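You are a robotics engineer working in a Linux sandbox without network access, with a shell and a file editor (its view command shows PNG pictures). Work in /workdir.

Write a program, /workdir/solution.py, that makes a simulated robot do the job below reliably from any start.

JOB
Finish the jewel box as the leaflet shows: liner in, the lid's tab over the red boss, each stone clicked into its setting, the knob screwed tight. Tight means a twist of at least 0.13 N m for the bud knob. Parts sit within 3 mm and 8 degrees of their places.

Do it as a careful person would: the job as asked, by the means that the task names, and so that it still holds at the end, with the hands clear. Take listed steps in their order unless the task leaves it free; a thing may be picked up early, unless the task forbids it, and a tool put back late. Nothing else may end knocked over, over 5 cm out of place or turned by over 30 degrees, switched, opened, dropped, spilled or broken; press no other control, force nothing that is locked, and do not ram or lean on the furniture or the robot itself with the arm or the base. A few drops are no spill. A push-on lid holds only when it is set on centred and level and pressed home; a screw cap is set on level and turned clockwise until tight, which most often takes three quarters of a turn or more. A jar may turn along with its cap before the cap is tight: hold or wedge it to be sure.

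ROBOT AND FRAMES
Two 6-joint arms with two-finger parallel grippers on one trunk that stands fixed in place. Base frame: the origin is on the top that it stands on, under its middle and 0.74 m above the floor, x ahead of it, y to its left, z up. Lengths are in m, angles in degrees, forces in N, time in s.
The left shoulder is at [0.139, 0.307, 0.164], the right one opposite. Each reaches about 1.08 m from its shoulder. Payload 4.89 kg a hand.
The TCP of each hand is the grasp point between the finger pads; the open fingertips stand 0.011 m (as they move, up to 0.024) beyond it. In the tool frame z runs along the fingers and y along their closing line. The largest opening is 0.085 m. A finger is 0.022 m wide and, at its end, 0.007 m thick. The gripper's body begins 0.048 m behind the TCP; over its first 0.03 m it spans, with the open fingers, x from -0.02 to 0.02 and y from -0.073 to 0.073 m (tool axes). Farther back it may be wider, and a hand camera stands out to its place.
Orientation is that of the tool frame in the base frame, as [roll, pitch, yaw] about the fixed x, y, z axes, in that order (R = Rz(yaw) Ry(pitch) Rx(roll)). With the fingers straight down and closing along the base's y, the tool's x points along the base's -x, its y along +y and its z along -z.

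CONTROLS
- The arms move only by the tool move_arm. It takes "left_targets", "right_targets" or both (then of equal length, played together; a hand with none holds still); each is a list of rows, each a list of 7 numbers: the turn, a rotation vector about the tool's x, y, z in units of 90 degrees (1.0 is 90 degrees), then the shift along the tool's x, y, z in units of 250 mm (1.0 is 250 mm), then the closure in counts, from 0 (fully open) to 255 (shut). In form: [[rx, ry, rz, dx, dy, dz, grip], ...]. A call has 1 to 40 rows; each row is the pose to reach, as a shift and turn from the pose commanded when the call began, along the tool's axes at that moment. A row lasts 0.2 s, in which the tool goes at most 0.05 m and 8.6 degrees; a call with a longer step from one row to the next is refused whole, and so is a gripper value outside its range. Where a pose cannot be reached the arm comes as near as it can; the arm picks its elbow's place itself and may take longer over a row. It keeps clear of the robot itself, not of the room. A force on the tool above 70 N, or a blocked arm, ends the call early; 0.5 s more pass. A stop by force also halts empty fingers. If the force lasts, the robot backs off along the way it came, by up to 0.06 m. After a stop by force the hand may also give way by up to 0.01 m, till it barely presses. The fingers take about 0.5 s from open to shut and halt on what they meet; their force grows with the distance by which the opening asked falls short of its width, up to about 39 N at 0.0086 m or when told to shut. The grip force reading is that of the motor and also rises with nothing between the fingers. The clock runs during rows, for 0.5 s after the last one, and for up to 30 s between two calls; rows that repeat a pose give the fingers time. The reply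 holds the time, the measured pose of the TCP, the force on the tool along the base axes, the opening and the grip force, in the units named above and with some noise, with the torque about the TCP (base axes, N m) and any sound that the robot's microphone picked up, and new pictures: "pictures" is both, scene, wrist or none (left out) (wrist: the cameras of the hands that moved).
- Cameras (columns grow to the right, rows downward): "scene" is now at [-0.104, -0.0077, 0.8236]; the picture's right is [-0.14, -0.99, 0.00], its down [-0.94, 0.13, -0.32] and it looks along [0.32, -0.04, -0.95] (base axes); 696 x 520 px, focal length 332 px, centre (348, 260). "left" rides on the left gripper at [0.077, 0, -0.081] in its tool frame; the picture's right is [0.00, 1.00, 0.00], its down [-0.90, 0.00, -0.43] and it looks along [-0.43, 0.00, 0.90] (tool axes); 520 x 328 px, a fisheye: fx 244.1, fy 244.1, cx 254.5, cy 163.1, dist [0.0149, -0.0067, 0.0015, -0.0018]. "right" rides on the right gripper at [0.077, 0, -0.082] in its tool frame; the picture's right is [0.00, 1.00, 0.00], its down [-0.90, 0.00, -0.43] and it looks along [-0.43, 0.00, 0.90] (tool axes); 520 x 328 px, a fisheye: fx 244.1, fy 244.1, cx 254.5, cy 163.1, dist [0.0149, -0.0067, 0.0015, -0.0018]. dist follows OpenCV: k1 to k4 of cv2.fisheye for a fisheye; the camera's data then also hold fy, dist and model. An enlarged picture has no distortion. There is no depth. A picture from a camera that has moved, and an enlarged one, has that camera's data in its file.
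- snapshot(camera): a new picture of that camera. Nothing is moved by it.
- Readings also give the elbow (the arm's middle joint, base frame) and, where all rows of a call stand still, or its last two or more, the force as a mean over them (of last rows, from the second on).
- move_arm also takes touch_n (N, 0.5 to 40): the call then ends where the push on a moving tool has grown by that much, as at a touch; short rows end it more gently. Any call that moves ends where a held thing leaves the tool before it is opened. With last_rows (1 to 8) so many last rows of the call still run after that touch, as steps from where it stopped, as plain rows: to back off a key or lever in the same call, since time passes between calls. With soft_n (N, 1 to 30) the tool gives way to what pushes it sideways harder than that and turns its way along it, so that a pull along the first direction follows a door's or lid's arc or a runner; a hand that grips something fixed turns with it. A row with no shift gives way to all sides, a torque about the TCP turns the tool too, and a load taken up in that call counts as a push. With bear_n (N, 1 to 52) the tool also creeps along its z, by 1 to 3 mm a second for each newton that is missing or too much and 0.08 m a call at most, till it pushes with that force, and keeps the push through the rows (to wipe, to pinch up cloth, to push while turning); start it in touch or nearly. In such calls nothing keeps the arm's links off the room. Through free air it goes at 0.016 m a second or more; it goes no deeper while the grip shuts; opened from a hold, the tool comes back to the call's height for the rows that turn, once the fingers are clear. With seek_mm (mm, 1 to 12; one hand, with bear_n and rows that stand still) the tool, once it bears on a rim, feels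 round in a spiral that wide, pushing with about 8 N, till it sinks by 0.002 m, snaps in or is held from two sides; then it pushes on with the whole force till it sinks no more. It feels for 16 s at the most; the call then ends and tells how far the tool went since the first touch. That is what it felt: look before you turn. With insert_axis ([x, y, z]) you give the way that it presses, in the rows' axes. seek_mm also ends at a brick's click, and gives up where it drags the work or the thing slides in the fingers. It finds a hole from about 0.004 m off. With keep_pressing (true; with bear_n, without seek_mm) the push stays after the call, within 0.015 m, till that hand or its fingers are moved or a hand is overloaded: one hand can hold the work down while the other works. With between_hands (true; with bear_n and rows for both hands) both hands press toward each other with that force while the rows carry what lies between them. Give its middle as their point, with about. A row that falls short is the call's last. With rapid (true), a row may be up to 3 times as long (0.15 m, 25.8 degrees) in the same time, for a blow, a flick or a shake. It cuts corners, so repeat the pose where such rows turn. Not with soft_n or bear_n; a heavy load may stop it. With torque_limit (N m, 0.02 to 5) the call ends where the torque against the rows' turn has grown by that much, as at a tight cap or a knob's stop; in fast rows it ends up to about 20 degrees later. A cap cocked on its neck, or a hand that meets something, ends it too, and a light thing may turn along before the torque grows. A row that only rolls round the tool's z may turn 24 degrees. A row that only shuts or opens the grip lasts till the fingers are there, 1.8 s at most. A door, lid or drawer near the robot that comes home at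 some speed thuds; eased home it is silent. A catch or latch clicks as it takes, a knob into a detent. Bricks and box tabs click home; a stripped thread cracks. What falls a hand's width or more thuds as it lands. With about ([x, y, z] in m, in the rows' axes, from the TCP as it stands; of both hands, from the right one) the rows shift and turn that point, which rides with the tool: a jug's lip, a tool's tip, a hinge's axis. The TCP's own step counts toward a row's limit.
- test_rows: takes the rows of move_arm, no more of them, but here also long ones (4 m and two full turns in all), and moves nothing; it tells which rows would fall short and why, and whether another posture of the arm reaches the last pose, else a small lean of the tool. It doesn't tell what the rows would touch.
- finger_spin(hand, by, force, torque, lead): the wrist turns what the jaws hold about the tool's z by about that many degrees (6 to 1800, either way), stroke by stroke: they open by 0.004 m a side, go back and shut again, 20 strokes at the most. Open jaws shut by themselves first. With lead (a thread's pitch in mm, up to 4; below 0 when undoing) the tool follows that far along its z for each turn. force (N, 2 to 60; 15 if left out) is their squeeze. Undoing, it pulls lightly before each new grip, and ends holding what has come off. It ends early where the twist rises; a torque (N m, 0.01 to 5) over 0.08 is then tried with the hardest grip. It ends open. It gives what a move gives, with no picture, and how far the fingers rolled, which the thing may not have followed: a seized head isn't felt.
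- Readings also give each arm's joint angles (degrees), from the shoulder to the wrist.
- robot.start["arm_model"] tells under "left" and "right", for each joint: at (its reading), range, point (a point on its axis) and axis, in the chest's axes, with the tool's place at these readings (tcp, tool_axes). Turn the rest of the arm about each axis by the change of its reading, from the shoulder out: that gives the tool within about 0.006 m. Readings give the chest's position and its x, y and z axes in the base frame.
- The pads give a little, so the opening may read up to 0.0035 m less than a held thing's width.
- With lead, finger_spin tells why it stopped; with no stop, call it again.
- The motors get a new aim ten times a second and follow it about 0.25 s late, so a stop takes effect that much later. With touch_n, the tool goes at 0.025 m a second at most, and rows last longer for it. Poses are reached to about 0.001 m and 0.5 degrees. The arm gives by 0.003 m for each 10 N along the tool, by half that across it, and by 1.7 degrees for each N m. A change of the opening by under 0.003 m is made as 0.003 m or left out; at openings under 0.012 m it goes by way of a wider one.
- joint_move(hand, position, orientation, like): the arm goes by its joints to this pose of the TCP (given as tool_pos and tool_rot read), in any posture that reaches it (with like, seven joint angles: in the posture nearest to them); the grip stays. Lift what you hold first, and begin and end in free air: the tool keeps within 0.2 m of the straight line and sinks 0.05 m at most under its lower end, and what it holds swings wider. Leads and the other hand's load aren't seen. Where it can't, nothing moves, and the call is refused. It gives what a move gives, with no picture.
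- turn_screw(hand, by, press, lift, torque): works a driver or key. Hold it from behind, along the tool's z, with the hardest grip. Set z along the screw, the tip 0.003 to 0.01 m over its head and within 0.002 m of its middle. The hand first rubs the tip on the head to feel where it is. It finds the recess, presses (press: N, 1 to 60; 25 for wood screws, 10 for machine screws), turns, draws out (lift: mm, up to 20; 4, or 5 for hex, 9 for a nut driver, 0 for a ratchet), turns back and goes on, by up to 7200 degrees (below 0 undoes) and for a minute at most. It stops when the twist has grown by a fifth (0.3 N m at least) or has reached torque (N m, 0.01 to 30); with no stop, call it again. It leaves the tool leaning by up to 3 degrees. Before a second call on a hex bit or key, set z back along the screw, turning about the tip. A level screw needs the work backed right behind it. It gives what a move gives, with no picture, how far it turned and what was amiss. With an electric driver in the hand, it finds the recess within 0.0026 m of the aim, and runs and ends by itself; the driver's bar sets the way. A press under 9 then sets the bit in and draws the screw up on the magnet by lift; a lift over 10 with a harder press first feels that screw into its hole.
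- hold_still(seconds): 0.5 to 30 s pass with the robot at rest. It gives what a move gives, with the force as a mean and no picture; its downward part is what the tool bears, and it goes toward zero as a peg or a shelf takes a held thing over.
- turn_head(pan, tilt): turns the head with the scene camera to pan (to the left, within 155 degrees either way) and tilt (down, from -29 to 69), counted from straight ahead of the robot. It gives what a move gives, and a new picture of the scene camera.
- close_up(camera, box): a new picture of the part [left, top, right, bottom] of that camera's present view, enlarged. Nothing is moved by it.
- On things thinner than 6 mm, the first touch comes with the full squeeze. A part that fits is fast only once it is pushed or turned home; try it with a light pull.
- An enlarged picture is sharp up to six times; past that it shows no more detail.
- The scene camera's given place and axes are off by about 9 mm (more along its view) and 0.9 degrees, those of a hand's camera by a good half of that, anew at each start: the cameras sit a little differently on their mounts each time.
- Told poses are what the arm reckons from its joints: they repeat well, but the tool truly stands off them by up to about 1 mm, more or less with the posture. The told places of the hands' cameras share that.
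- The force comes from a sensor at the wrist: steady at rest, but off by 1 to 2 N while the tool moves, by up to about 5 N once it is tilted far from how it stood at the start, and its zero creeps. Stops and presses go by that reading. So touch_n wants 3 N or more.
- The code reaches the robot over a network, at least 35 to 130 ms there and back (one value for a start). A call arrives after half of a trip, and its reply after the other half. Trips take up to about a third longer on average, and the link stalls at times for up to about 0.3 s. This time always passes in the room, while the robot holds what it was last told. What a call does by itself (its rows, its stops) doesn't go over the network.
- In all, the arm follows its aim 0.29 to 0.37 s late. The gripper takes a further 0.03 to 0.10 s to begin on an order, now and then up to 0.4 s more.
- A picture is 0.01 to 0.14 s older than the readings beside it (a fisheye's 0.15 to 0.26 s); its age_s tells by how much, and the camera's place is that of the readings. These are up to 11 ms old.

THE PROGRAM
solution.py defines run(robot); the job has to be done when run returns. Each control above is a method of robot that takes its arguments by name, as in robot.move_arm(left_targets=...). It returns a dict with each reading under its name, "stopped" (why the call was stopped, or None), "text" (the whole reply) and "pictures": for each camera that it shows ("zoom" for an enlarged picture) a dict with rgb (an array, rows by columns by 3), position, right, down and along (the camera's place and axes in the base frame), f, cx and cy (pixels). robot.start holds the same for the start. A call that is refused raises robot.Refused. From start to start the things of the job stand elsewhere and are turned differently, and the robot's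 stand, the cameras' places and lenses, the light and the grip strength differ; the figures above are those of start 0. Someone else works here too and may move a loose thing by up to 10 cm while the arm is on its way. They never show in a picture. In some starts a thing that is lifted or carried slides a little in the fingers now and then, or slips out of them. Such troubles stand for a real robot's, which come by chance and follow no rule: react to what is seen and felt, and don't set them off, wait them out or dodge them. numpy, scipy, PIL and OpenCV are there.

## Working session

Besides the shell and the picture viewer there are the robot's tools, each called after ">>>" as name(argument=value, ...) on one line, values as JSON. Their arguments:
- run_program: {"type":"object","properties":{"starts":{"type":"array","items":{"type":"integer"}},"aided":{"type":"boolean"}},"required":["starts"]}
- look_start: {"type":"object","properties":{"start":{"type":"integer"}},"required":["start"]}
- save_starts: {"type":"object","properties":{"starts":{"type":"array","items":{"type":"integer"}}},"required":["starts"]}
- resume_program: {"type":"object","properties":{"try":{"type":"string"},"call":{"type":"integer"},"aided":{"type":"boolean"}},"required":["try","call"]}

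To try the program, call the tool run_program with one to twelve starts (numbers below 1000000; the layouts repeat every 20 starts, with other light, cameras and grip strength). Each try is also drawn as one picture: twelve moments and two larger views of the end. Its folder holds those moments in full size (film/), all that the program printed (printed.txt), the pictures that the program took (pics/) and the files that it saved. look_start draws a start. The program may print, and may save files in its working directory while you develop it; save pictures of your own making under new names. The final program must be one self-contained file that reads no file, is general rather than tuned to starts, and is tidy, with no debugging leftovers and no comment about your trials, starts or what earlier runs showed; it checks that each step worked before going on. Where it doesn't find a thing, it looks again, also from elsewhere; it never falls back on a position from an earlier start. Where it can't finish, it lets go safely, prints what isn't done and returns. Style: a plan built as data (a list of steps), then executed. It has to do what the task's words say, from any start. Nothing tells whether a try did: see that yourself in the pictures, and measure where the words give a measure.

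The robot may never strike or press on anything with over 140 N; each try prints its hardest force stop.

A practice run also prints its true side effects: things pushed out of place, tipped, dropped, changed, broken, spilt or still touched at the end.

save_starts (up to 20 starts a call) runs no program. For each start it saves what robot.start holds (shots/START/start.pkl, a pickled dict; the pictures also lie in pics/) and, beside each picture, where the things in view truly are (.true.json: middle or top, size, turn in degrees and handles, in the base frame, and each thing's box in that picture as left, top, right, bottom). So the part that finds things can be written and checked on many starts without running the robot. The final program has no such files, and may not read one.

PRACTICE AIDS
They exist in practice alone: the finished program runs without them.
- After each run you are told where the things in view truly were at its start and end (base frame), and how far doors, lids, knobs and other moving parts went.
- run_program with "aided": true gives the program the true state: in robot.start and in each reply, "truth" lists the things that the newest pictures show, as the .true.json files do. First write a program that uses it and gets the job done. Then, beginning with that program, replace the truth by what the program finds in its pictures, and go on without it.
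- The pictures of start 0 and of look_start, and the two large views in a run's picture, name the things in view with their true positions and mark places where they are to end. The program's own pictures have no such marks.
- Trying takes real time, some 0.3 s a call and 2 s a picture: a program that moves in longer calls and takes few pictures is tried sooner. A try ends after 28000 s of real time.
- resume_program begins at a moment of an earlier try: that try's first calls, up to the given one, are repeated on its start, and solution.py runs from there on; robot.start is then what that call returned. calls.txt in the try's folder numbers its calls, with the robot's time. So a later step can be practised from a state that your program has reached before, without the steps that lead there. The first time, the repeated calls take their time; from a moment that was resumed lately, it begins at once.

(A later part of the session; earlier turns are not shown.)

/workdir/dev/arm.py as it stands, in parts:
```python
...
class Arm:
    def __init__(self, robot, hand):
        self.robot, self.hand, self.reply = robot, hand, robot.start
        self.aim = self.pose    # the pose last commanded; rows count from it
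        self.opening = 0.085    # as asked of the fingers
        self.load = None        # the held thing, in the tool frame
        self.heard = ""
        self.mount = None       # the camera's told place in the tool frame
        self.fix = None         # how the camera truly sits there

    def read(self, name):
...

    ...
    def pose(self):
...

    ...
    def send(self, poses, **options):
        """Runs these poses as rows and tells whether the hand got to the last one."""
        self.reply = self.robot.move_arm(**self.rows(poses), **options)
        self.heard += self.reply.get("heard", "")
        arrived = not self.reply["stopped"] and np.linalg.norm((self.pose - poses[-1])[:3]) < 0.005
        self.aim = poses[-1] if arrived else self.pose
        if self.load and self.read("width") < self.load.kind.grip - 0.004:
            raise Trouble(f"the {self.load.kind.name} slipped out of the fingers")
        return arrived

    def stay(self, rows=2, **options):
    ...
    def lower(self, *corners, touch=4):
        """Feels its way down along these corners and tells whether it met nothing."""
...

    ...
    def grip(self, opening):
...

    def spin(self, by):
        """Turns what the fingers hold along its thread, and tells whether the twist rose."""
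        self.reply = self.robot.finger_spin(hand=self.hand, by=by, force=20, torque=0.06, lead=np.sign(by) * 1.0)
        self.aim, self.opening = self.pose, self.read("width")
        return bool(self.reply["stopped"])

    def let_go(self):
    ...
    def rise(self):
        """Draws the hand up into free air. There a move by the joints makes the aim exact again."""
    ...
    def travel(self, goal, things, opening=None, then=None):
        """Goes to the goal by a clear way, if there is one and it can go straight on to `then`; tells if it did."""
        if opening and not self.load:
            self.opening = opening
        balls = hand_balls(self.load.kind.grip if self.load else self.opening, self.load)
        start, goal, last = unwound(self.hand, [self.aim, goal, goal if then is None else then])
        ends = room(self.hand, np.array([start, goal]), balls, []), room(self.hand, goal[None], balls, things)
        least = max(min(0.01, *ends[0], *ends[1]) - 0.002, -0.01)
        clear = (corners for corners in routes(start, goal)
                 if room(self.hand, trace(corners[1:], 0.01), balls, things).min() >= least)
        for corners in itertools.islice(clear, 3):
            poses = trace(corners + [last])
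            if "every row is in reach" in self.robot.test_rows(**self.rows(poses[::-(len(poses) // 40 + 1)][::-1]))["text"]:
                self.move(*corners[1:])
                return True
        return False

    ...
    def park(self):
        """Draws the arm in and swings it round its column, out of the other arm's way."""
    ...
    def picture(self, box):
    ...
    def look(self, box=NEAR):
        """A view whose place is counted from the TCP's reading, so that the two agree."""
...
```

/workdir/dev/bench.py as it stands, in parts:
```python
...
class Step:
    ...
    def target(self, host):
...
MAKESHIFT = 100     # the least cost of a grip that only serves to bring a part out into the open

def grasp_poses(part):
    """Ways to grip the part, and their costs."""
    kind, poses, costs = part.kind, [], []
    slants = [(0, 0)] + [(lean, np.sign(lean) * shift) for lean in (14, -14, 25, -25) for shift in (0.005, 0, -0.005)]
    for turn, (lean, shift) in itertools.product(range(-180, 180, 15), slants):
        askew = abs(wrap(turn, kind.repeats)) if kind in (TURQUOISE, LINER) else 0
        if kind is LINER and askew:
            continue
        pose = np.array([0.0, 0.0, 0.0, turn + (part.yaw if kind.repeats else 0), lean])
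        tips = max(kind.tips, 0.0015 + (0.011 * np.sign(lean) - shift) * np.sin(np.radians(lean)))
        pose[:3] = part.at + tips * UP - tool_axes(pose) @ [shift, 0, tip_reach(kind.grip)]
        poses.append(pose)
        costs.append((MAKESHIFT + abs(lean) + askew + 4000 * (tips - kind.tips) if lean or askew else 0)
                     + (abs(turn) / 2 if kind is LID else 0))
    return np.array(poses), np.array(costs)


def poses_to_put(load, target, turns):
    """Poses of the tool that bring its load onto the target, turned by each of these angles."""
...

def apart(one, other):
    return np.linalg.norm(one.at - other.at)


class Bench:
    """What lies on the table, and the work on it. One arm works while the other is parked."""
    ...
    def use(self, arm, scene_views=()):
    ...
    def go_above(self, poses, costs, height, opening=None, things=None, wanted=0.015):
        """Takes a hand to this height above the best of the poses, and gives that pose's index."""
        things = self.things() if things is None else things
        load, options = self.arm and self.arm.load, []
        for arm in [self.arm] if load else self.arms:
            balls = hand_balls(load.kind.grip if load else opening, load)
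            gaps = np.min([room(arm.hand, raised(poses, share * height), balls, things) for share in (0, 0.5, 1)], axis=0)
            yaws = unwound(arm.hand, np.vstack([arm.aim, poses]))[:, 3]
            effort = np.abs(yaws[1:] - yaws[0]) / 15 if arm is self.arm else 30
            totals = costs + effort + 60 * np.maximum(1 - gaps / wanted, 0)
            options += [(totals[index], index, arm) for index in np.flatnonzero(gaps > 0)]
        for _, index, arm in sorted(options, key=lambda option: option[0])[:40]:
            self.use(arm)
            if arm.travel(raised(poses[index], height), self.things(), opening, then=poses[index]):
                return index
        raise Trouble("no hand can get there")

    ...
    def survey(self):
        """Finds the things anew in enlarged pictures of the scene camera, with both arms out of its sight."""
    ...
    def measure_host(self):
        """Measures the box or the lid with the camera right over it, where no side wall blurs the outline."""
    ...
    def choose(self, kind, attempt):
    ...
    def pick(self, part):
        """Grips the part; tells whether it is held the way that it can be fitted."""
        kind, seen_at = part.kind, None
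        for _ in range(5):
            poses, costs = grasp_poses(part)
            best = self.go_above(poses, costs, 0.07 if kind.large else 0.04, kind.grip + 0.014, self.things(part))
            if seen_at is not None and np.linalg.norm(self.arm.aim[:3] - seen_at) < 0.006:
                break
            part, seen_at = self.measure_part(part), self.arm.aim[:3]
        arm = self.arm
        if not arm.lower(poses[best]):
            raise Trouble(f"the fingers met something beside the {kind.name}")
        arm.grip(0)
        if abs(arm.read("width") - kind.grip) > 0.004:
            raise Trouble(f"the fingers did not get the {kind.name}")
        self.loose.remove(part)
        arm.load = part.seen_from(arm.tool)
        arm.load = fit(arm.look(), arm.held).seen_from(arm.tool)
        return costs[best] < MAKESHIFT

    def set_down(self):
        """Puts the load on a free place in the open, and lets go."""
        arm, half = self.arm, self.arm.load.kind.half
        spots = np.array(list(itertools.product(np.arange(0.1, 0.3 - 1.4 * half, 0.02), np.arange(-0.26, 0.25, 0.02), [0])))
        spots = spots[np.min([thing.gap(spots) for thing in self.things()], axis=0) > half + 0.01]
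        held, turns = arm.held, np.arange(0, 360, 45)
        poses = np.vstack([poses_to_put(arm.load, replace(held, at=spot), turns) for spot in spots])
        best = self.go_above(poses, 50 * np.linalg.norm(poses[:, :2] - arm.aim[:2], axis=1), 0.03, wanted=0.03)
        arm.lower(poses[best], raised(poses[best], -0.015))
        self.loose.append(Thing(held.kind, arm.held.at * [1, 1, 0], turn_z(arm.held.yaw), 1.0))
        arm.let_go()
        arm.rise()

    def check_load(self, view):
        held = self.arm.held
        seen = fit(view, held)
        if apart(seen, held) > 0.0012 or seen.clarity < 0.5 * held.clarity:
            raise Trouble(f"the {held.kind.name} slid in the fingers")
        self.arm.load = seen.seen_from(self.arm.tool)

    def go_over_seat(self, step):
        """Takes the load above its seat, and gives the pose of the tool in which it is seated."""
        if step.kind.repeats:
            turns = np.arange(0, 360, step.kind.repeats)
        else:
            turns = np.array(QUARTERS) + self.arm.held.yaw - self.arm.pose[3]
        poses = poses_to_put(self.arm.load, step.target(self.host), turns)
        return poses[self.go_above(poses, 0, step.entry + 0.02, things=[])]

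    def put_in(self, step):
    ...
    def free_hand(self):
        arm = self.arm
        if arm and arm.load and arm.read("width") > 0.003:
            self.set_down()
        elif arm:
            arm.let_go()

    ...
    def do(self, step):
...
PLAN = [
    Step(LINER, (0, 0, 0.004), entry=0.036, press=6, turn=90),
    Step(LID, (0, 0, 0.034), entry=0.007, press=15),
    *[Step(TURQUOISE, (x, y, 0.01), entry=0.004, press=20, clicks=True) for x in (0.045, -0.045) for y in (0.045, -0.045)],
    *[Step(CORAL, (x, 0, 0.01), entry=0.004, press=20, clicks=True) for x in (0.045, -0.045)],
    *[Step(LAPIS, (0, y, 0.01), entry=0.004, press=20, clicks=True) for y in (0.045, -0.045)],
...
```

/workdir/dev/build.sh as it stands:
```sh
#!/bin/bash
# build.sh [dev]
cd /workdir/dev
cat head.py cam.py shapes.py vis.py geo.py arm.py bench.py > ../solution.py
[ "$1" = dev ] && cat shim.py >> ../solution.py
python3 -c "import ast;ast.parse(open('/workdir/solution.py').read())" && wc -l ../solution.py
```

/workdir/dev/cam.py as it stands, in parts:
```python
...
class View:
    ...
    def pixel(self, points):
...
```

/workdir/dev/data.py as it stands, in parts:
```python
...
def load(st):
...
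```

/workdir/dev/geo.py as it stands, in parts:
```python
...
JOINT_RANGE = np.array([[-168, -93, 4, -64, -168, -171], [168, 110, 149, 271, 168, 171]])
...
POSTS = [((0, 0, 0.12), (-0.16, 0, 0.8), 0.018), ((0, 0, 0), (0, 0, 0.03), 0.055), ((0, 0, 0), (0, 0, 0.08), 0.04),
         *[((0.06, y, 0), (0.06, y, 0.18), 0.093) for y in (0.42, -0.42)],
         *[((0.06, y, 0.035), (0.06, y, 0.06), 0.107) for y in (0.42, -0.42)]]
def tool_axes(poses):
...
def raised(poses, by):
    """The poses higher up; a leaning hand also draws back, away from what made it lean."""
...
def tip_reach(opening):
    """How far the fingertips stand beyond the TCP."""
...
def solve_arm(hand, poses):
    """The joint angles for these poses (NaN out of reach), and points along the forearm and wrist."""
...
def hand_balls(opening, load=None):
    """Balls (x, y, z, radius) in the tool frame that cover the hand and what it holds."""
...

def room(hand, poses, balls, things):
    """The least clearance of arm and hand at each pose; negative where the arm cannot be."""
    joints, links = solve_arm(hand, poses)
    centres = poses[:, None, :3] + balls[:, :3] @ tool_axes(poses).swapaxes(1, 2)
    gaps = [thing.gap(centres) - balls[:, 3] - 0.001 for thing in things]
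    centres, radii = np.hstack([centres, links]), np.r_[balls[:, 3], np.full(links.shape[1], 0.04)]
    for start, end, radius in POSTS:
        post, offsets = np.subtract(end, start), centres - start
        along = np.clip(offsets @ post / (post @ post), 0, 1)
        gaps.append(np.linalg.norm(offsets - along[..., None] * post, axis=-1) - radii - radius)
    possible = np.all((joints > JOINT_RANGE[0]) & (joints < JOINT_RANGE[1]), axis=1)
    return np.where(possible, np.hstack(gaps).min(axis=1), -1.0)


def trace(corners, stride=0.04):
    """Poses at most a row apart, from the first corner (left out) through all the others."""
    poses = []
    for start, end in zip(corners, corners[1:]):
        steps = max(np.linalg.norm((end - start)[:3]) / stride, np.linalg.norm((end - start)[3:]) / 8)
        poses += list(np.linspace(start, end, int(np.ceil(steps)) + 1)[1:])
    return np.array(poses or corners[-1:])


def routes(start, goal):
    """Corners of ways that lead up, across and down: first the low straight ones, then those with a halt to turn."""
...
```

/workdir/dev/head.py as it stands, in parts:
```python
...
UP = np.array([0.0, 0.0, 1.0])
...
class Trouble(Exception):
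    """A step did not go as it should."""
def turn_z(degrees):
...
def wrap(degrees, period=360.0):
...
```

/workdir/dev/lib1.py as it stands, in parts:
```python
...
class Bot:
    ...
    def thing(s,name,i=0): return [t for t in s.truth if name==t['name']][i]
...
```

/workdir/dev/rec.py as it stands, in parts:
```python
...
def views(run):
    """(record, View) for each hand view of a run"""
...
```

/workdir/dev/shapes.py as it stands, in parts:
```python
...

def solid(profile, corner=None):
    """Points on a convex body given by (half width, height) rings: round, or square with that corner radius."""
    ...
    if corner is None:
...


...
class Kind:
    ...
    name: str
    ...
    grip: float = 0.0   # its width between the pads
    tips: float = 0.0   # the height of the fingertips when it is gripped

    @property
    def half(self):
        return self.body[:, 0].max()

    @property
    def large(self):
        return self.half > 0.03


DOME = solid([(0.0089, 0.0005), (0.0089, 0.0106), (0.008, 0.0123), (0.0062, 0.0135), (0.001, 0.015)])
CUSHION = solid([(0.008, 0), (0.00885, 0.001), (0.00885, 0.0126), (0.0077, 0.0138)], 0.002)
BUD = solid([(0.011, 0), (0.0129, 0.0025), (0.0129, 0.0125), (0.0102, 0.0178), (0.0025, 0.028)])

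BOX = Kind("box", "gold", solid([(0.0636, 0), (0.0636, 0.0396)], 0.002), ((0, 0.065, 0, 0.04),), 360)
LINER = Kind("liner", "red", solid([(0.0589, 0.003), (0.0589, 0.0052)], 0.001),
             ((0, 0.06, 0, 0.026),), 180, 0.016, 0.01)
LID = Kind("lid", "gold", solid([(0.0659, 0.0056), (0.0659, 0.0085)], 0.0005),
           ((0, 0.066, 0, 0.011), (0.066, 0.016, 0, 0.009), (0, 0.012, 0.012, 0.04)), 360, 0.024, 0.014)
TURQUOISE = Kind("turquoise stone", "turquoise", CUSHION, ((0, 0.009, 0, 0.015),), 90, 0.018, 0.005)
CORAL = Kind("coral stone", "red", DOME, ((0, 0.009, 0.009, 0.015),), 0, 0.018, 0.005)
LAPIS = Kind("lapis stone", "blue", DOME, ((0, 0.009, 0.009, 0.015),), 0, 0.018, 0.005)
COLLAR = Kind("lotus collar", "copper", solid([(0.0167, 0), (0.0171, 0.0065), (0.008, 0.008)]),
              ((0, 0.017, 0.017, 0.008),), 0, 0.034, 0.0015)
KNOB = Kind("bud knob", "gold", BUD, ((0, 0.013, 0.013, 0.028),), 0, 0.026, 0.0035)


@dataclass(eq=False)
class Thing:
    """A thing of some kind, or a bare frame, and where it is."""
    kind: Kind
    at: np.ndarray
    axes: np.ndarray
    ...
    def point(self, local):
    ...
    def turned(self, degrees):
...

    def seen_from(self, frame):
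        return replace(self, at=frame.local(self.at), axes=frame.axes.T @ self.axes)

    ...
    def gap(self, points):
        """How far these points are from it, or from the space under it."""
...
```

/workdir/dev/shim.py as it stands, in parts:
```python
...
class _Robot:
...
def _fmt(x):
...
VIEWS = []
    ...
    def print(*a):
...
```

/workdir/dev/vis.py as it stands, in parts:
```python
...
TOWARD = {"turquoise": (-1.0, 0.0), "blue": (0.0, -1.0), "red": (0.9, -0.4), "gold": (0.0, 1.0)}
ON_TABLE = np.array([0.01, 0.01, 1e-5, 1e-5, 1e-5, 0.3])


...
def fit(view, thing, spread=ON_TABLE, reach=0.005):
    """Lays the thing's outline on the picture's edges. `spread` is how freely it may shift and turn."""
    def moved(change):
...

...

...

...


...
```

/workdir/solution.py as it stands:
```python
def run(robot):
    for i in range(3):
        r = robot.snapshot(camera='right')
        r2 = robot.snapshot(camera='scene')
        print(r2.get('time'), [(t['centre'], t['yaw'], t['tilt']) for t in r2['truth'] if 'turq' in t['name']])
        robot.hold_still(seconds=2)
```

```bash
cd /workdir && cp -r dev tmp/dev_025 && python3 - <<'E'
import re
def sub(f,a,b):
    s=open(f).read(); assert s.count(a)==1,(f,a,s.count(a)); open(f,'w').write(s.replace(a,b))
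# ---- geo
s=open('dev/geo.py').read()
i,j=s.index('def room('),s.index('def trace(')
s=s[:i]+'''def ball_centres(poses, balls):
    return poses[:, None, :3] + balls[:, :3] @ tool_axes(poses).swapaxes(1, 2)


def room_among(things, poses, balls):
    """The least clearance between the hand and these things at each pose."""
    centres = ball_centres(poses, balls)
    return np.min([(thing.gap(centres) - balls[:, 3] - 0.001).min(axis=1) for thing in things]
                  + [np.ones(len(poses))], axis=0)


def room(hand, poses, balls):
    """The least clearance of arm and hand from the table and the robot at each pose; negative where it cannot be."""
    joints, links = solve_arm(hand, poses)
    centres, radii = np.hstack([ball_centres(poses, balls), links]), np.r_[balls[:, 3], np.full(links.shape[1], 0.04)]
    gaps = [(centres[..., 2] - radii)[:, radii > 0.01], links[..., 2] - 0.08]
    for start, end, radius in POSTS:
        post, offsets = np.subtract(end, start), centres - start
        along = np.clip(offsets @ post / (post @ post), 0, 1)
        gaps.append(np.linalg.norm(offsets - along[..., None] * post, axis=-1) - radii - radius)
    possible = np.all((joints > JOINT_RANGE[0]) & (joints < JOINT_RANGE[1]), axis=1)
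    return np.where(possible, np.hstack(gaps).min(axis=1), -1.0)


'''+s[j:]
open('dev/geo.py','w').write(s)
# ---- arm
sub('dev/arm.py','''        ends = room(self.hand, np.array([start, goal]), balls, []), room(self.hand, goal[None], balls, things)
        least = max(min(0.01, *ends[0], *ends[1]) - 0.002, -0.01)
        clear = (corners for corners in routes(start, goal)
                 if room(self.hand, trace(corners[1:], 0.01), balls, things).min() >= least)
''','''        least = np.clip(room(self.hand, np.array([start, goal]), balls).min() - 0.002, -0.01, 0.008)
        clear = (corners for corners in routes(start, goal)
                 if room(self.hand, trace(corners[1:], 0.01), balls).min() >= least
                 and room_among(things, trace(corners[1:-1], 0.01), balls).min() > 0.013)
''')
sub('dev/arm.py','''        if self.load and self.read("width") < self.load.kind.grip - 0.004:
            raise Trouble(f"the {self.load.kind.name} slipped out of the fingers")
        return arrived
''','''        if self.load:
            self.feel_load()
        return arrived

    def feel_load(self):
        """Fingers that have closed further have lost their load, or it hangs lower now."""
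        load, before, self.width = self.load, self.width, self.read("width")
        if self.width < 0.003:
            self.load = None
            raise Trouble(f"the {load.kind.name} slipped out of the fingers")
        if self.width < before - 0.003:
            self.load = replace(load, at=load.at + [0, 0, 0.02])
            raise Trouble(f"the {load.kind.name} hangs by its top")
''')
sub('dev/arm.py','''        self.heard = ""
        self.mount''','''        self.width = 0.0        # at which it is held
        self.heard = ""
        self.mount''')
sub('dev/arm.py','''    def spin(self, by):''','''    def take(self, thing):
        self.grip(0)
        self.width = self.read("width")
        if not 0.5 < self.width / thing.kind.grip < 1.4 and self.width < 0.007:
            raise Trouble(f"the fingers did not get the {thing.kind.name}")
        self.load = thing.seen_from(self.tool)

    def spin(self, by):''')
sub('dev/arm.py','if not 0.5 < self.width / thing.kind.grip < 1.4 and self.width < 0.007:','if self.width < 0.005:')
# ---- shapes
sub('dev/shapes.py','''    tips: float = 0.0   # the height of the fingertips when it is gripped
''','''    tips: float = 0.0   # the height of the fingertips when it is gripped
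    righted: "Kind" = None      # for a part that has tipped over: what a quarter turn back makes of it
''')
sub('dev/shapes.py','''        return self.body[:, 0].max()
''','''        return self.body[:, :2].max()
''')
sub('dev/shapes.py','''        return self.half > 0.03
''','''        return self.half > 0.03

    @property
    def top(self):
        return self.body[:, 2].max()

    @property
    def upright(self):
        return self.righted.upright if self.righted else self

    @cached_property
    def tipped(self):
        """The same part after a quarter turn that takes its top to +x."""
        body = (self.body - self.top / 2 * UP) @ QUARTER_TIP.T
        body[:, 2] -= body[:, 2].min()
        repeats = self.upright.repeats if self.righted else 360
        half = body[:, :2].max()
        return replace(self, body=body, blocks=((0, half, 0 if repeats else half, body[:, 2].max()),),
                       repeats=repeats, righted=self)

    @property
    def rests(self):
        """The ways in which the part may lie after a fall."""
        return [self] if self.large else [self, self.tipped, self.tipped.tipped]
''')
sub('dev/shapes.py','''def solid(profile''','''QUARTER_TIP = Rotation.from_euler("y", 90, degrees=True).as_matrix()


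def solid(profile''')
sub('dev/shapes.py','''    def seen_from(self, frame):''','''    def righted(self):
        """The tipped thing, described as the kind that a quarter turn back makes of it."""
        axes, kind = self.axes @ QUARTER_TIP, self.kind.righted
        return Thing(kind, self.point(self.kind.top / 2 * UP) - kind.top / 2 * axes[:, 2], axes, self.clarity)

    def seen_from(self, frame):''')
E
grep -n "half" dev/vis.py dev/bench.py | cut -c1-140
```

```text
dev/vis.py:125:    ring = np.column_stack([np.cos(angles), np.sin(angles), 0 * angles]) * (1.45 * thing.kind.half + 0.008)
dev/vis.py:132:        thing = max((fit(view, guess.turned(turn), reach=0.003 + 0.08 * kind.half)
dev/bench.py:106:        for thing in sorted(seen, key=lambda thing: (-thing.kind.half, -thing.clarity)):
dev/bench.py:107:            if all(known.gap(thing.at) > thing.kind.half / 2 and not (known.kind is thing.kind and known.kind.large)
dev/bench.py:190:            if seen.clarity < 0.4 or apart(other, part) < part.kind.half and other.clarity > seen.clarity:
dev/bench.py:220:        arm, half = self.arm, self.arm.load.kind.half
dev/bench.py:221:        spots = np.array(list(itertools.product(np.arange(0.1, 0.3 - 1.4 * half, 0.02), np.arange(-0.26, 0.25, 0.02), [0]))
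dev/bench.py:222:        spots = spots[np.min([thing.gap(spots) for thing in self.things()], axis=0) > half + 0.01]
```

```bash
cd /workdir && python3 - <<'E'
def sub(f,a,b):
    s=open(f).read(); assert s.count(a)==1,(f,a,s.count(a)); open(f,'w').write(s.replace(a,b))
B='dev/bench.py'
sub(B,'''    for turn, (lean, shift) in itertools.product(range(-180, 180, 15), slants):
        askew = abs(wrap(turn, kind.repeats)) if kind in (TURQUOISE, LINER) else 0
        if kind is LINER and askew:
            continue
''','''    righting = (25, np.clip(kind.body[:, 0].max() - 0.008, -0.005, 0.005))
    for turn, (lean, shift) in itertools.product(range(-180, 180, 15), slants + [righting] * bool(kind.righted)):
        askew = abs(wrap(turn, min(kind.repeats, 180))) if kind.repeats and kind is not LID else 0
        if kind is LINER and askew:
            continue
''')
sub(B,'''        costs.append((MAKESHIFT + abs(lean) + askew + 4000 * (tips - kind.tips) if lean or askew else 0)
                     + (abs(turn) / 2 if kind is LID else 0))
''','''        proper = not askew and ((lean, shift) == righting and turn % (kind.repeats or 1) == 0 if kind.righted else not lean)
        costs.append((0 if proper else MAKESHIFT + abs(lean) + askew + 4000 * (tips - kind.tips))
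                     + (abs(turn) / 2 if kind is LID else 0))
''')
sub(B,'''            gaps = np.min([room(arm.hand, raised(poses, share * height), balls, things) for share in (0, 0.5, 1)], axis=0)
''','''            gaps = np.min([room_among(things, poses, balls),
                           *(room(arm.hand, raised(poses, share * height), balls) for share in (0, 0.5, 1))], axis=0)
''')
sub(B,'''        arm.grip(0)
        if abs(arm.read("width") - kind.grip) > 0.004:
            raise Trouble(f"the fingers did not get the {kind.name}")
        self.loose.remove(part)
        arm.load = part.seen_from(arm.tool)
        arm.load = fit(arm.look(), arm.held).seen_from(arm.tool)
        return costs[best] < MAKESHIFT
''','''        arm.take(part)
        self.loose.remove(part)
        proper = costs[best] < MAKESHIFT and abs(arm.width - kind.grip) < 0.004
        if proper and kind.righted:
            arm.load = replace(part, axes=turn_z(arm.pose[3])).righted().seen_from(arm.tool)
        else:
            arm.load = fit(arm.look(), arm.held).seen_from(arm.tool)
        return proper and not kind.righted and part.at[2] < 0.001
''')
sub(B,'''        poses = np.vstack([poses_to_put(arm.load, replace(held, at=spot), turns) for spot in spots])
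''','''        poses = np.vstack([poses_to_put(arm.load, Thing(held.kind, spot, turn_z(held.yaw)), turns) for spot in spots])
''')
sub(B,'''        arm.let_go()
        arm.rise()

    def check_load(self, view):
        held = self.arm.held
        seen = fit(view, held)
        if apart(seen, held) > 0.0012 or seen.clarity < 0.5 * held.clarity:
            raise Trouble(f"the {held.kind.name} slid in the fingers")
        self.arm.load = seen.seen_from(self.arm.tool)
''','''        arm.let_go()
        arm.rise()
        return self.loose[-1]

    def check_load(self, view):
        held = self.arm.held
        seen = fit(view, held)
        sunk = held.kind.large and apart(fit(view, held, IN_HAND, 0.008), held) > 0.002
        if sunk or apart(seen, held) > 0.0012 or seen.clarity < 0.5 * held.clarity:
            raise Trouble(f"the {held.kind.name} slid in the fingers")
        self.arm.load = seen.seen_from(self.arm.tool)
''')
sub(B,'''        if arm and arm.load and arm.read("width") > 0.003:''','''        if arm and arm.load:''')
sub('dev/vis.py','''ON_TABLE = np.array([0.01, 0.01, 1e-5, 1e-5, 1e-5, 0.3])
''','''# How freely a thing may shift along and turn about x, y and z.
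ON_TABLE = np.array([0.01, 0.01, 1e-5, 1e-5, 1e-5, 0.3])
IN_HAND = np.array([0.01, 0.01, 0.01, 1e-5, 1e-5, 0.3])
''')
sub('dev/vis.py','''    """Lays the thing's outline on the picture's edges. `spread` is how freely it may shift and turn."""''','''    """Lays the thing's outline on the picture's edges."""''')
sub('dev/shapes.py','''((0, 0.066, 0, 0.011), (0.066, 0.016, 0, 0.009), (0, 0.012, 0.012, 0.04)), 360, 0.024, 0.014)''','''((0, 0.066, 0, 0.011), (0.066, 0.016, 0, 0.009), (0, 0.012, 0.012, 0.04)), 360, 0.024, 0.012)''')
E
cat > dev/x_flip.py <<'E'

# ---- experiment: tip the parts over, and look at them
def _run(robot):
    b = Bench(robot)
    for arm in reversed(b.arms): arm.park()
    b.survey()
    def looks(part, tag):
        for turn in (0, 90, 200):
            poses = np.array([[*part.at[:2], 0.07, part.yaw + turn + d, 0] for d in (0, 20, -20, 180)])
            b.go_above(poses, np.array([0, 5, 5, 40]), 0, 0.06)
            b.arm.look(); VIEWS[-1]['tag'] = (tag, part.kind.name, part.at, part.yaw)
        near = min(robot.truth, key=lambda t: np.linalg.norm(np.array(t['centre'][:2]) - part.at[:2]))
        print(tag, _fmt(part), near['name'], near['centre'], near['yaw'], near['tilt'])
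        return near
    for kind in (TURQUOISE, CORAL, KNOB, COLLAR):
        try:
            part = b.choose(kind, 0)
            for q in range(1, 3 if kind is not KNOB else 2):
                # pretend that it is tipped so that a quarter turn "rights" it into the next rest
                cur = part.kind
                fake = replace(cur, righted=cur.tipped)
                object.__setattr__(fake, 'repeats', cur.repeats)
                fp = replace(part, kind=fake); b.loose.remove(part); b.loose.append(fp)
                mp = b.measure_part
                if q > 1: b.measure_part = lambda p: p
                b.pick(fp); b.measure_part = mp
                part = b.set_down()
                t = looks(part, f'rest{q}')
                b.loose.remove(part)
                part = replace(part, at=np.array([*t['centre'][:2], 0]))
                b.loose.append(part)
        except Trouble as e:
            print(kind.name, e); b.free_hand()
    b.use(None); b.survey()
E
dev/build.sh dev && cat dev/x_flip.py >> solution.py
```

```text
1155 ../solution.py
```

>>> run_program(starts=[1], aided=true)

```text
start 1: the program ran to its end; ended at 321 s after 242 calls; force stops 0; side effects: none; picture: runs/027_start1/film.png
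truly, at the start (base frame, m): velvet liner middle [0.218, -0.179, 0.013], turned 53.0 degrees; jewel box lid middle [0.027, -0.201, 0.02], turned 87.0 degrees; lotus collar middle [-0.041, 0.094, 0.004], turned 71.0 degrees; square turquoise stone middle [0.127, 0.121, 0.007], turned 55.0 degrees; square turquoise stone middle [0.246, 0.058, 0.007], turned 141.0 degrees; square turquoise stone middle [0.271, 0.146, 0.007], turned 91.0 degrees; square turquoise stone middle [0.248, 0.357, 0.007], turned 120.0 degrees; round coral stone middle [0.282, 0.101, 0.008], turned 45.0 degrees; round coral stone middle [0.118, 0.196, 0.008], turned 133.0 degrees; round lapis stone middle [0.18, 0.181, 0.008], turned 96.0 degrees; round lapis stone middle [0.163, 0.375, 0.008], turned 116.0 degrees; bud knob middle [0.081, 0.251, 0.014], turned 89.0 degrees; jewel box middle [0.131, 0.0, 0.02], turned 90.0 degrees
truly, at the end (base frame, m): velvet liner middle [0.218, -0.179, 0.013], turned 53.0 degrees; jewel box lid middle [0.027, -0.201, 0.02], turned 87.0 degrees; lotus collar middle [0.259, -0.019, 0.016], turned 67.0 degrees; square turquoise stone middle [0.127, 0.121, 0.007], turned 55.0 degrees; square turquoise stone middle [0.246, 0.058, 0.007], turned 141.0 degrees; square turquoise stone middle [0.271, 0.146, 0.007], turned 91.0 degrees; square turquoise stone middle [0.18, 0.22, 0.007], turned -155.0 degrees; round coral stone middle [0.282, 0.101, 0.008], turned 45.0 degrees; round coral stone middle [0.099, 0.14, 0.008], turned 69.0 degrees; round lapis stone middle [0.18, 0.181, 0.008], turned 96.0 degrees; round lapis stone middle [0.163, 0.375, 0.008], turned 116.0 degrees; bud knob middle [0.121, 0.224, 0.013], turned -97.0 degrees
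#73 t101.1 rest1 <turquoise [201.1, 240.1, 0.0] y-158.4 c1.00> square turquoise stone [0.201, 0.241, 0.009] -158.0 90
#98 t135.0 rest2 <turquoise [180.2, 219.9, 0.0] y-155.1 c1.00> square turquoise stone [0.18, 0.22, 0.007] -155.0 180
#129 t170.9 rest1 <coral [99.1, 160.2, 0.0] y-21.0 c1.00> round coral stone [0.099, 0.158, 0.009] 69.0 90
#155 t207.1 rest2 <coral [99.2, 140.6, 0.0] y-24.1 c1.00> round coral stone [0.099, 0.14, 0.008] 69.0 180
#182 t243.8 rest1 <bud [120.0, 220.7, 0.0] y-7.4 c1.00> bud knob [0.121, 0.224, 0.013] -97.0 90
#209 t278.9 rest1 <lotus [239.7, 0.3, -0.0] y157.0 c1.00> lotus collar [0.239, -0.004, 0.016] 67.0 90
#236 t310.6 rest2 <lotus [260.0, -20.1, -0.0] y159.9 c1.00> lotus collar [0.259, -0.019, 0.016] 67.0 90
calls 242 time 321.2 cpu 6
```

```bash
cd /workdir && cat > tmp/t2.py <<'E'
import sys; sys.path.insert(0,'/workdir/dev')
from rec import *
from PIL import ImageDraw
tiles=[]
for v,get in views('/workdir/runs/027_start1'):
    if 'tag' in v:
        view=get(); near=min(v['truth'],key=lambda t:np.linalg.norm(np.array(t['centre'][:2])-v['tag'][2][:2]))
        u,w=view.pixel(np.array(near['centre'])).astype(int)
        im=Image.fromarray(view.picture['rgb']).crop((u-65,w-65,u+65,w+65)).resize((180,180),Image.LANCZOS)
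        ImageDraw.Draw(im).text((2,2),f"{v['tag'][0]} t{near['tilt']}",fill=(255,255,0)); tiles.append(im)
o=Image.new('RGB',(180*7,180*3))
for i,t in enumerate(tiles): o.paste(t,(180*(i//3),180*(i%3)))
o.save('/workdir/tmp/m.png')
E
python3 tmp/t2.py; grep -A22 '^PRINT rest1 <lotus' runs/027_start1/log.txt | cut -c1-160 | tail -20
```

```text
#213 move_ r t281.9 2  [0.2389, -0.0043, 0.065] [-179.9, -0.1, -22.9] F[1.0, 0.2, 0.3] M0.0 w0.0484   e[-0.1, -0.3, 0.3]
#214 move_ r t284.4 9 {'touch_n': 4} [0.2392, -0.0041, 0.0245] [-179.9, -0.1, -22.9] F[0.9, 0.6, 0.0] M0.01 w0.0484   e[0.2, -0.1, -0.2]
#215 move_ r t286.3 2  [0.2392, -0.0041, 0.0247] [-179.9, -0.1, -22.9] F[1.2, 0.6, 0.5] M0.01 w0.0336   e[0.2, -0.1, -0.0]
#216 move_ r t287.4 2  [0.2392, -0.0041, 0.0247] [-179.9, -0.1, -22.9] F[1.1, 0.6, 0.6] M0.0 w0.0336   e[0.2, -0.1, -0.0]
#217 picture
< pick False <lotus [0.4, 0.1, 24.7] y177.2 c0.28>
> set_down 
#219 move_ r t289.1 4  [0.2596, -0.02, 0.0545] [-179.9, -0.1, -23.0] F[0.4, 0.6, 0.1] M0.01 w0.0336   e[-0.1, -0.2, -0.2]
#220 move_ r t291.3 9 {'touch_n': 4} [0.2597, -0.0199, 0.0247] [-179.9, -0.1, -22.9] F[1.1, 0.4, 1.6] M0.02 w0.0336 the force on the tool changed by as much as 
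#221 move_ r t292.5 2  [0.2597, -0.0199, 0.0246] [-179.9, -0.1, -23.0] F[0.9, 0.0, 0.4] M0.0 w0.0432   e[0.0, 0.0, -0.1]
#222 move_ r t293.6 2  [0.2596, -0.0199, 0.075] [-179.8, -0.1, -23.0] F[0.2, 0.1, -0.5] M-0.01 w0.0432   e[-0.1, 0.0, 0.3]
#223 joint r t294.5 0  [0.2596, -0.0199, 0.0747] [-179.9, -0.1, -23.0] F[-0.2, -0.2, -0.5] M-0.02 w0.0432  
< set_down <lotus [260.0, -20.1, -0.0] y159.9 c1.00> 
#225 move_ r t299.2 20  [0.2599, -0.0197, 0.0704] [-179.9, 0.0, -177.2] F[0.3, 0.1, 0.6] M0.0 w0.0604   e[-0.1, 0.4, -0.2]
#226 move_ r t300.5 3  [0.26, -0.0197, 0.0704] [-179.9, 0.0, 159.8] F[0.4, 0.9, 0.0] M-0.01 w0.0604   e[-0.0, 0.4, 0.4]
#227 move_ r t301.6 2  [0.26, -0.0196, 0.0705] [-179.9, 0.0, 159.9] F[0.5, 0.7, 0.0] M0.0 w0.0604   e[-0.0, 0.5, 0.5]
#228 picture
#230 move_ r t304.9 12  [0.2601, -0.0195, 0.0703] [179.9, 0.0, -110.1] F[0.3, -0.3, 0.2] M0.01 w0.0604   e[0.1, 0.6, 0.3]
#231 move_ r t305.9 2  [0.2601, -0.0195, 0.0703] [179.9, 0.0, -110.1] F[0.1, -0.4, -0.1] M0.01 w0.0604   e[0.1, 0.6, 0.3]
#232 picture
```

View /workdir/tmp/m.png

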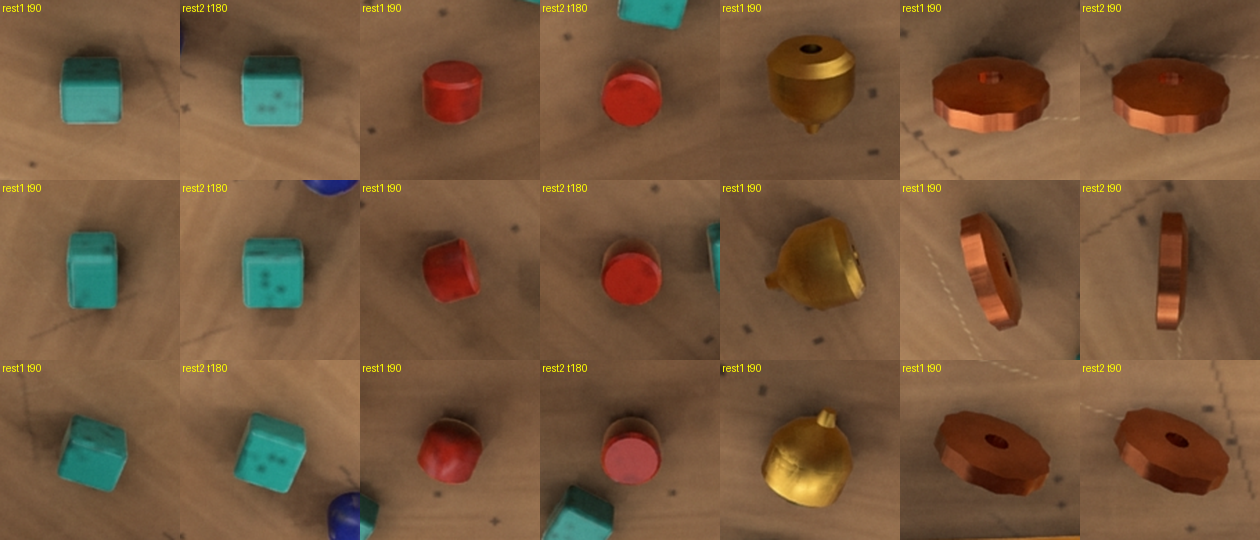

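```bash
cd /workdir && cat > tmp/t3.py <<'E'
import sys,time; sys.path.insert(0,'/workdir/dev')
from rec import *
K={k.name:k for k in (TURQUOISE,CORAL,LAPIS,KNOB,COLLAR)}
run=sys.argv[1]
vs=[(v,get()) for v,get in views(run) if 'tag' in v]
for i in range(0,len(vs),3):
    v=vs[i][0]; near=min(v['truth'],key=lambda t:np.linalg.norm(np.array(t['centre'][:2])-v['tag'][2][:2]))
    kind=K[v['tag'][1]]; at=np.array([*near['centre'][:2],0]); t0=time.time()
    print(kind.name,near['tilt'],'yaw',round(v['tag'][3]))
    for r,rest in enumerate(kind.rests):
        res=[]
        for yaw in range(0,rest.repeats or 1,30):
            t=Thing(rest,at,turn_z(yaw)); cs=[]
            for _,view in vs[i:i+3]:
                t=fit(view,t,reach=0.004); cs.append(t)
            res.append((np.mean([c.clarity for c in cs]),cs))
        res.sort(key=lambda x:-x[0])
        show=[res[0]]+[x for x in res if abs(wrap(x[1][0].yaw-res[0][1][0].yaw))>120][:1]
        print('   ',r,*[f"| {[round(float(c.clarity),2) for c in cs]} yaw {cs[-1].yaw:.0f} spread {max(apart(a,b) for a in cs for b in cs)*1e3:.1f}" for m,cs in show])
E
python3 tmp/t3.py runs/027_start1
```

```text
turquoise stone 90 yaw -158
    0 | [0.73, 0.45, 0.54] yaw 24 spread 3.7
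    1 | [0.98, 1.0, 0.81] yaw 22 spread 0.4 | [0.97, 1.0, 0.81] yaw -157 spread 0.4
    2 | [0.72, 0.45, 0.55] yaw 24 spread 3.6
turquoise stone 180 yaw -155
    0 | [0.99, 0.99, 0.82] yaw 25 spread 0.3
    1 | [0.42, 0.76, 0.46] yaw 106 spread 2.6 | [0.42, 0.75, 0.43] yaw -75 spread 2.5
    2 | [0.99, 0.99, 0.79] yaw 25 spread 0.2
coral stone 90 yaw -21
    0 | [0.74, 0.45, 0.59] yaw -0 spread 3.5
    1 | [0.94, 0.8, 0.82] yaw 158 spread 0.2 | [0.86, 0.62, 0.78] yaw -22 spread 1.2
    2 | [0.7, 0.46, 0.49] yaw -5 spread 1.5
coral stone 180 yaw -24
    0 | [0.58, 0.53, 0.6] yaw 3 spread 3.5
    1 | [0.44, 0.45, 0.53] yaw 0 spread 2.4 | [0.51, 0.44, 0.42] yaw -170 spread 1.8
    2 | [0.57, 0.53, 0.55] yaw 16 spread 1.2
bud knob 90 yaw -7
    0 | [0.7, 0.4, 0.62] yaw -2 spread 5.8
    1 | [0.68, 0.51, 0.65] yaw 171 spread 1.6 | [0.32, 0.33, 0.54] yaw 47 spread 5.6
    2 | [0.19, 0.22, 0.43] yaw 7 spread 4.4
lotus collar 90 yaw 157
    0 | [0.19, 0.08, 0.17] yaw -2 spread 5.6
    1 | [0.68, 0.68, 0.62] yaw -26 spread 1.6 | [0.65, 0.7, 0.59] yaw 154 spread 1.6
    2 | [0.18, 0.14, 0.17] yaw -1 spread 7.5
lotus collar 90 yaw 160
    0 | [0.17, 0.13, 0.22] yaw 1 spread 10.4
    1 | [0.67, 0.94, 0.57] yaw 154 spread 1.4 | [0.69, 0.67, 0.59] yaw -25 spread 1.6
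    2 | [0.19, 0.06, 0.22] yaw -1 spread 9.5
```

```bash
cd /workdir && python3 - <<'E'
def sub(f,a,b):
    s=open(f).read(); assert s.count(a)==1,(f,a,s.count(a)); open(f,'w').write(s.replace(a,b))
B='dev/bench.py'
s=open(B).read()
i,j=s.index('def grasp_poses('),s.index('def apart(')
s=s[:i]+'''def grasp_pose(part, turn, lean, shift):
    """The pose that grips the part `shift` from the middle of the pads, and the height of the fingertips there."""
    pose = np.array([0.0, 0.0, 0.0, turn + (part.yaw if part.kind.repeats else 0), lean])
    tips = max(part.kind.tips, 0.0015 + (0.011 * np.sign(lean) - shift) * np.sin(np.radians(lean)))
    pose[:3] = part.at + tips * UP - tool_axes(pose) @ [shift, 0, tip_reach(part.kind.grip)]
    return pose, tips


def proper_slant(kind):
    """Lean and shift of the grip that fits an upright part, or that turns a tipped one back."""
    return (25, np.clip(kind.body[:, 0].max() - 0.008, -0.005, 0.005)) if kind.righted else (0, 0)


def grasp_poses(part):
    """Ways to grip the part, and their costs."""
    kind, poses, costs = part.kind, [], []
    slants = [(lean, np.sign(lean) * shift) for lean in (14, -14, 25, -25) for shift in (0.005, 0, -0.005)]
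    for turn, slant in itertools.product(range(-180, 180, 15), {(0, 0), proper_slant(kind), *slants}):
        askew = abs(wrap(turn, min(kind.repeats, 180))) if kind.repeats and kind is not LID else 0
        if kind is LINER and askew:
            continue
        pose, tips = grasp_pose(part, turn, *slant)
        proper = slant == proper_slant(kind) and (kind is LID or turn % (kind.repeats or 1) == 0)
        poses.append(pose)
        costs.append((0 if proper else MAKESHIFT + abs(slant[0]) + askew + 4000 * (tips - kind.tips))
                     + (abs(turn) / 2 if kind is LID else 0))
    return np.array(poses), np.array(costs)


def poses_to_put(load, targets):
    """The poses of the tool that bring its load onto each of the targets."""
    axes = np.array([target.axes for target in targets]) @ load.axes.T
    _, lean, yaw = Rotation.from_matrix(axes).as_euler("xyz", degrees=True).T
    return np.c_[[target.at for target in targets] - axes @ load.at, yaw, lean]


'''+s[j:]
i,j=s.index('    def set_down('),s.index('    def check_load(')
s=s[:i]+'''    def set_down(self):
        """Puts the load on a free place in the open, where it can be gripped again, and lets go."""
        arm, held, things = self.arm, self.arm.held, self.things()
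        kind = held.kind
        spots = np.array(list(itertools.product(np.arange(0.1, 0.3 - 1.4 * kind.half, 0.02), np.arange(-0.26, 0.25, 0.02), [0])))
        spots = spots[np.min([thing.gap(spots) for thing in things], axis=0) > 1.4 * kind.half + 0.005]
        targets = [Thing(kind, spot, turn_z(held.yaw + turn)) for spot in spots for turn in range(0, 360, 45)]
        poses = poses_to_put(arm.load, targets)
        costs = 50 * np.linalg.norm(poses[:, :2] - arm.aim[:2], axis=1)
        if kind.righted:
            grips = np.array([grasp_pose(target, 0, *proper_slant(kind))[0] for target in targets])
            balls = hand_balls(kind.grip + 0.014)
            costs += MAKESHIFT * (np.minimum(room_among(things, grips, balls), room(arm.hand, grips, balls)) < 0.01)
        best = self.go_above(poses, costs, 0.03, wanted=0.03)
        arm.lower(poses[best], raised(poses[best], -0.015))
        self.loose.append(Thing(kind, arm.held.at * [1, 1, 0], turn_z(arm.held.yaw), 1.0))
        arm.let_go()
        arm.rise()
        return self.loose[-1]

'''+s[j:]
open(B,'w').write(s)
sub(B,'''        poses = poses_to_put(self.arm.load, step.target(self.host), turns)
''','''        poses = poses_to_put(self.arm.load, [step.target(self.host).turned(turn) for turn in turns])
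''')
E
cat > dev/x_flip2.py <<'E'

def _run(robot):
    b = Bench(robot)
    for arm in reversed(b.arms): arm.park()
    b.do(PLAN[0]); b.do(PLAN[1])
    def looks(part, tag):
        for turn in (0, 90, 200):
            poses = np.array([[*part.at[:2], 0.07, part.yaw + turn + d, 0] for d in (0, 20, -20, 180)])
            b.go_above(poses, np.array([0, 5, 5, 40]), 0, 0.06)
            b.arm.look(); VIEWS[-1]['tag'] = (tag, part.kind.name, part.at, part.yaw)
        near = min(robot.truth, key=lambda t: np.linalg.norm(np.array(t['centre'][:2]) - part.at[:2]))
        print(tag, _fmt(part), near['name'], near['centre'], near['yaw'], near['tilt'])
        return near
    for kind in (TURQUOISE, COLLAR, LAPIS):
        try:
            part = b.choose(kind, 0)
            b.pick(part); part = b.set_down(); looks(part, 'rest0')
            for q in (1, 2):
                cur = part.kind
                fake = replace(cur, righted=replace(cur.tipped, righted=kind if q == 1 else None))
                fp = replace(part, kind=fake); b.loose.remove(part); b.loose.append(fp)
                b.measure_part = lambda p: p
                b.pick(fp); del b.measure_part
                part = b.set_down()
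                t = looks(part, f'rest{q}')
                b.loose.remove(part)
                part = replace(part, at=np.array([*t['centre'][:2], 0]))
                b.loose.append(part)
            if kind is TURQUOISE:
                b.loose.remove(part); part = replace(part, kind=kind); b.loose.append(part)
                b.pick(part); b.put_in(PLAN[2]); print('upside-down cushion: heard', b.arm.heard); b.done.append(PLAN[2]); b.measure_host()
        except Trouble as e:
            print(kind.name, e); b.free_hand()
    b.use(None); b.survey()
E
dev/build.sh dev && cat dev/x_flip2.py >> solution.py
```

```text
1168 ../solution.py
```

>>> run_program(starts=[2], aided=true)

```text
start 2: the program ran to its end; ended at 503 s after 381 calls; force stops 0; side effects: none; picture: runs/028_start2/film.png
truly, at the start (base frame, m): velvet liner middle [0.194, -0.228, 0.013], turned 89.0 degrees; jewel box lid middle [0.0, -0.184, 0.02], turned 101.0 degrees; lotus collar middle [0.016, 0.179, 0.004], turned 93.0 degrees; square turquoise stone middle [0.235, 0.052, 0.007], turned 101.0 degrees; square turquoise stone middle [0.124, 0.14, 0.007], turned 132.0 degrees; square turquoise stone middle [0.15, 0.205, 0.007], turned 106.0 degrees; square turquoise stone middle [0.097, 0.223, 0.007], turned 156.0 degrees; round coral stone middle [0.2, 0.239, 0.008], turned 41.0 degrees; round lapis stone middle [0.226, 0.168, 0.008], turned 81.0 degrees; round lapis stone middle [0.258, 0.261, 0.008], turned 70.0 degrees; bud knob middle [0.008, 0.257, 0.014], turned 53.0 degrees
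truly, at the end (base frame, m): velvet liner middle [0.131, 0.0, 0.017], turned 90.0 degrees; jewel box lid middle [0.139, 0.001, 0.054], turned 90.0 degrees; lotus collar middle [0.26, 0.119, 0.004], turned 102.0 degrees; square turquoise stone middle [0.235, 0.052, 0.007], turned 101.0 degrees; square turquoise stone middle [0.124, 0.14, 0.007], turned 132.0 degrees; square turquoise stone middle [0.15, 0.205, 0.007], turned 106.0 degrees; square turquoise stone middle [0.258, -0.02, 0.007], turned -90.0 degrees; round coral stone middle [0.2, 0.239, 0.008], turned 41.0 degrees; round coral stone middle [0.1, 0.317, 0.008], turned 128.0 degrees; round lapis stone middle [0.193, 0.145, 0.009], turned 135.0 degrees; round lapis stone middle [0.258, 0.261, 0.008], turned 70.0 degrees; bud knob middle [0.008, 0.257, 0.014], turned 53.0 degrees
#137 t176.6 rest0 <turquoise [99.7, 220.4, 0.0] y65.1 c1.00> square turquoise stone [0.098, 0.22, 0.007] 155.0 0
#163 t215.8 rest1 <turquoise [260.1, 120.6, 0.0] y-132.4 c1.00> square turquoise stone [0.26, 0.12, 0.009] -132.0 90
#188 t250.6 rest2 <turquoise [240.7, 100.4, 0.0] y-151.2 c1.00> square turquoise stone [0.241, 0.1, 0.007] -151.0 180
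#209 t275.5 turquoise stone the turquoise stone did not go home
#248 t322.2 rest0 <lotus [99.7, 240.8, -0.0] y-15.5 c1.00> lotus collar [0.099, 0.241, 0.004] 56.0 0
#272 t354.0 rest1 <lotus [260.0, 120.6, -0.0] y159.2 c1.00> lotus collar [0.258, 0.116, 0.016] 69.0 90
#297 t390.8 rest2 <lotus [261.0, 119.3, 0.0] y156.3 c1.00> lotus collar [0.26, 0.119, 0.004] 102.0 180
#326 t425.2 rest0 <lapis [199.8, 159.6, -0.0] y-0.9 c1.00> round lapis stone [0.199, 0.16, 0.008] 81.0 0
#350 t456.0 rest1 <lapis [200.1, 139.8, 0.0] y-137.5 c1.00> round lapis stone [0.21, 0.149, 0.008] 158.0 180
#375 t491.5 rest2 <lapis [200.6, 140.3, 0.0] y-134.3 c1.00> round lapis stone [0.193, 0.145, 0.009] 135.0 90
calls 381 time 502.3 cpu 7
```

```bash
cd /workdir && sed -i 's#runs/027_start1#runs/028_start2#; s#180\*7#180*9#' tmp/t2.py && python3 tmp/t2.py && python3 -c "
from PIL import Image
m=Image.open('tmp/m.png'); m.resize((1440,480),Image.LANCZOS).save('tmp/m.png')"; grep -B10 '^! put_in: the turq' runs/028_start2/log.txt | cut -c1-210; grep -B10 '^PRINT rest1 <lapis' runs/028_start2/log.txt | head -0; grep -E '^#33[3-9] ' runs/028_start2/log.txt | cut -c1-150
```

```text
> check_load 
< check_load  <turquoise [0.2, 0.2, 29.2] y90.3 c0.79>
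#204 move_ r t268.0 4  [0.1762, 0.0464, 0.0971] [-179.8, 0.1, 0.2] F[-0.6, -0.5, 1.0] M0.03 w0.018   e[0.1, 0.5, -0.1]
#205 move_ r t270.0 6 {'touch_n': 3} [0.1762, 0.046, 0.0751] [-179.9, 0.1, 0.2] F[-0.3, -0.2, 0.9] M0.01 w0.018 the force on the tool changed by as much as was asked; the commanded p  e[0.1, 0.1, 4.9]
> press_home turquoise stone(0.045, 0.045, 0.01) 0.07320199697732133
#206 move_ r t271.8 5 {'bear_n': 20} [0.1761, 0.046, 0.0723] [-179.9, 0.1, 0.2] F[-2.6, -5.1, 19.9] M0.03 w0.018   e[-0.1, 0.0, -2.8]
#207 move_ r t272.8 1  [0.1761, 0.046, 0.0723] [-179.8, 0.1, 0.2] F[-0.6, -1.2, 4.2] M0.02 w0.018   e[0.0, 0.0, 0.0]
#208 move_ r t274.6 5 {'bear_n': 48.0} [0.1763, 0.0463, 0.0712] [-179.9, 0.0, 0.3] F[-6.1, -10.4, 45.7] M0.03 w0.018   e[0.2, 0.3, -1.1]
#209 move_ r t275.5 1  [0.1763, 0.0461, 0.0714] [-179.7, 0.1, 0.2] F[-1.4, 1.3, 9.2] M0.02 w0.018   e[0.0, -0.2, 0.2]
< press_home False 
! put_in: the turquoise stone did not go home
#334 move_ r t436.6 15  [0.2298, 0.1676, 0.0488] [-179.7, -65.1, -137.8] F[2.5, 1.0, -0.4] M-0.18 w0.0177   e[-0.5, -0.5, 0.2]
#335 move_ r t439.2 11 {'touch_n': 4} [0.2149, 0.1537, 0.0192] [-179.7, -65.0, -137.8] F[2.7, 0.9, 1.7] M-0.24 w0.0177 the force on the tool changed b
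#336 move_ r t440.6 2  [0.2149, 0.1537, 0.0191] [-179.7, -65.0, -137.8] F[2.3, 0.8, 0.4] M-0.21 w0.0286   e[0.0, 0.0, -0.1]
#337 move_ r t441.9 2  [0.2358, 0.1727, 0.0689] [-179.7, -64.9, -137.8] F[2.1, 0.7, 0.4] M-0.22 w0.0286   e[0.2, 0.2, -0.3]
#338 joint r t442.9 0  [0.2356, 0.1727, 0.0695] [-179.7, -65.0, -137.8] F[1.9, 0.8, 0.2] M-0.2 w0.0286  
```

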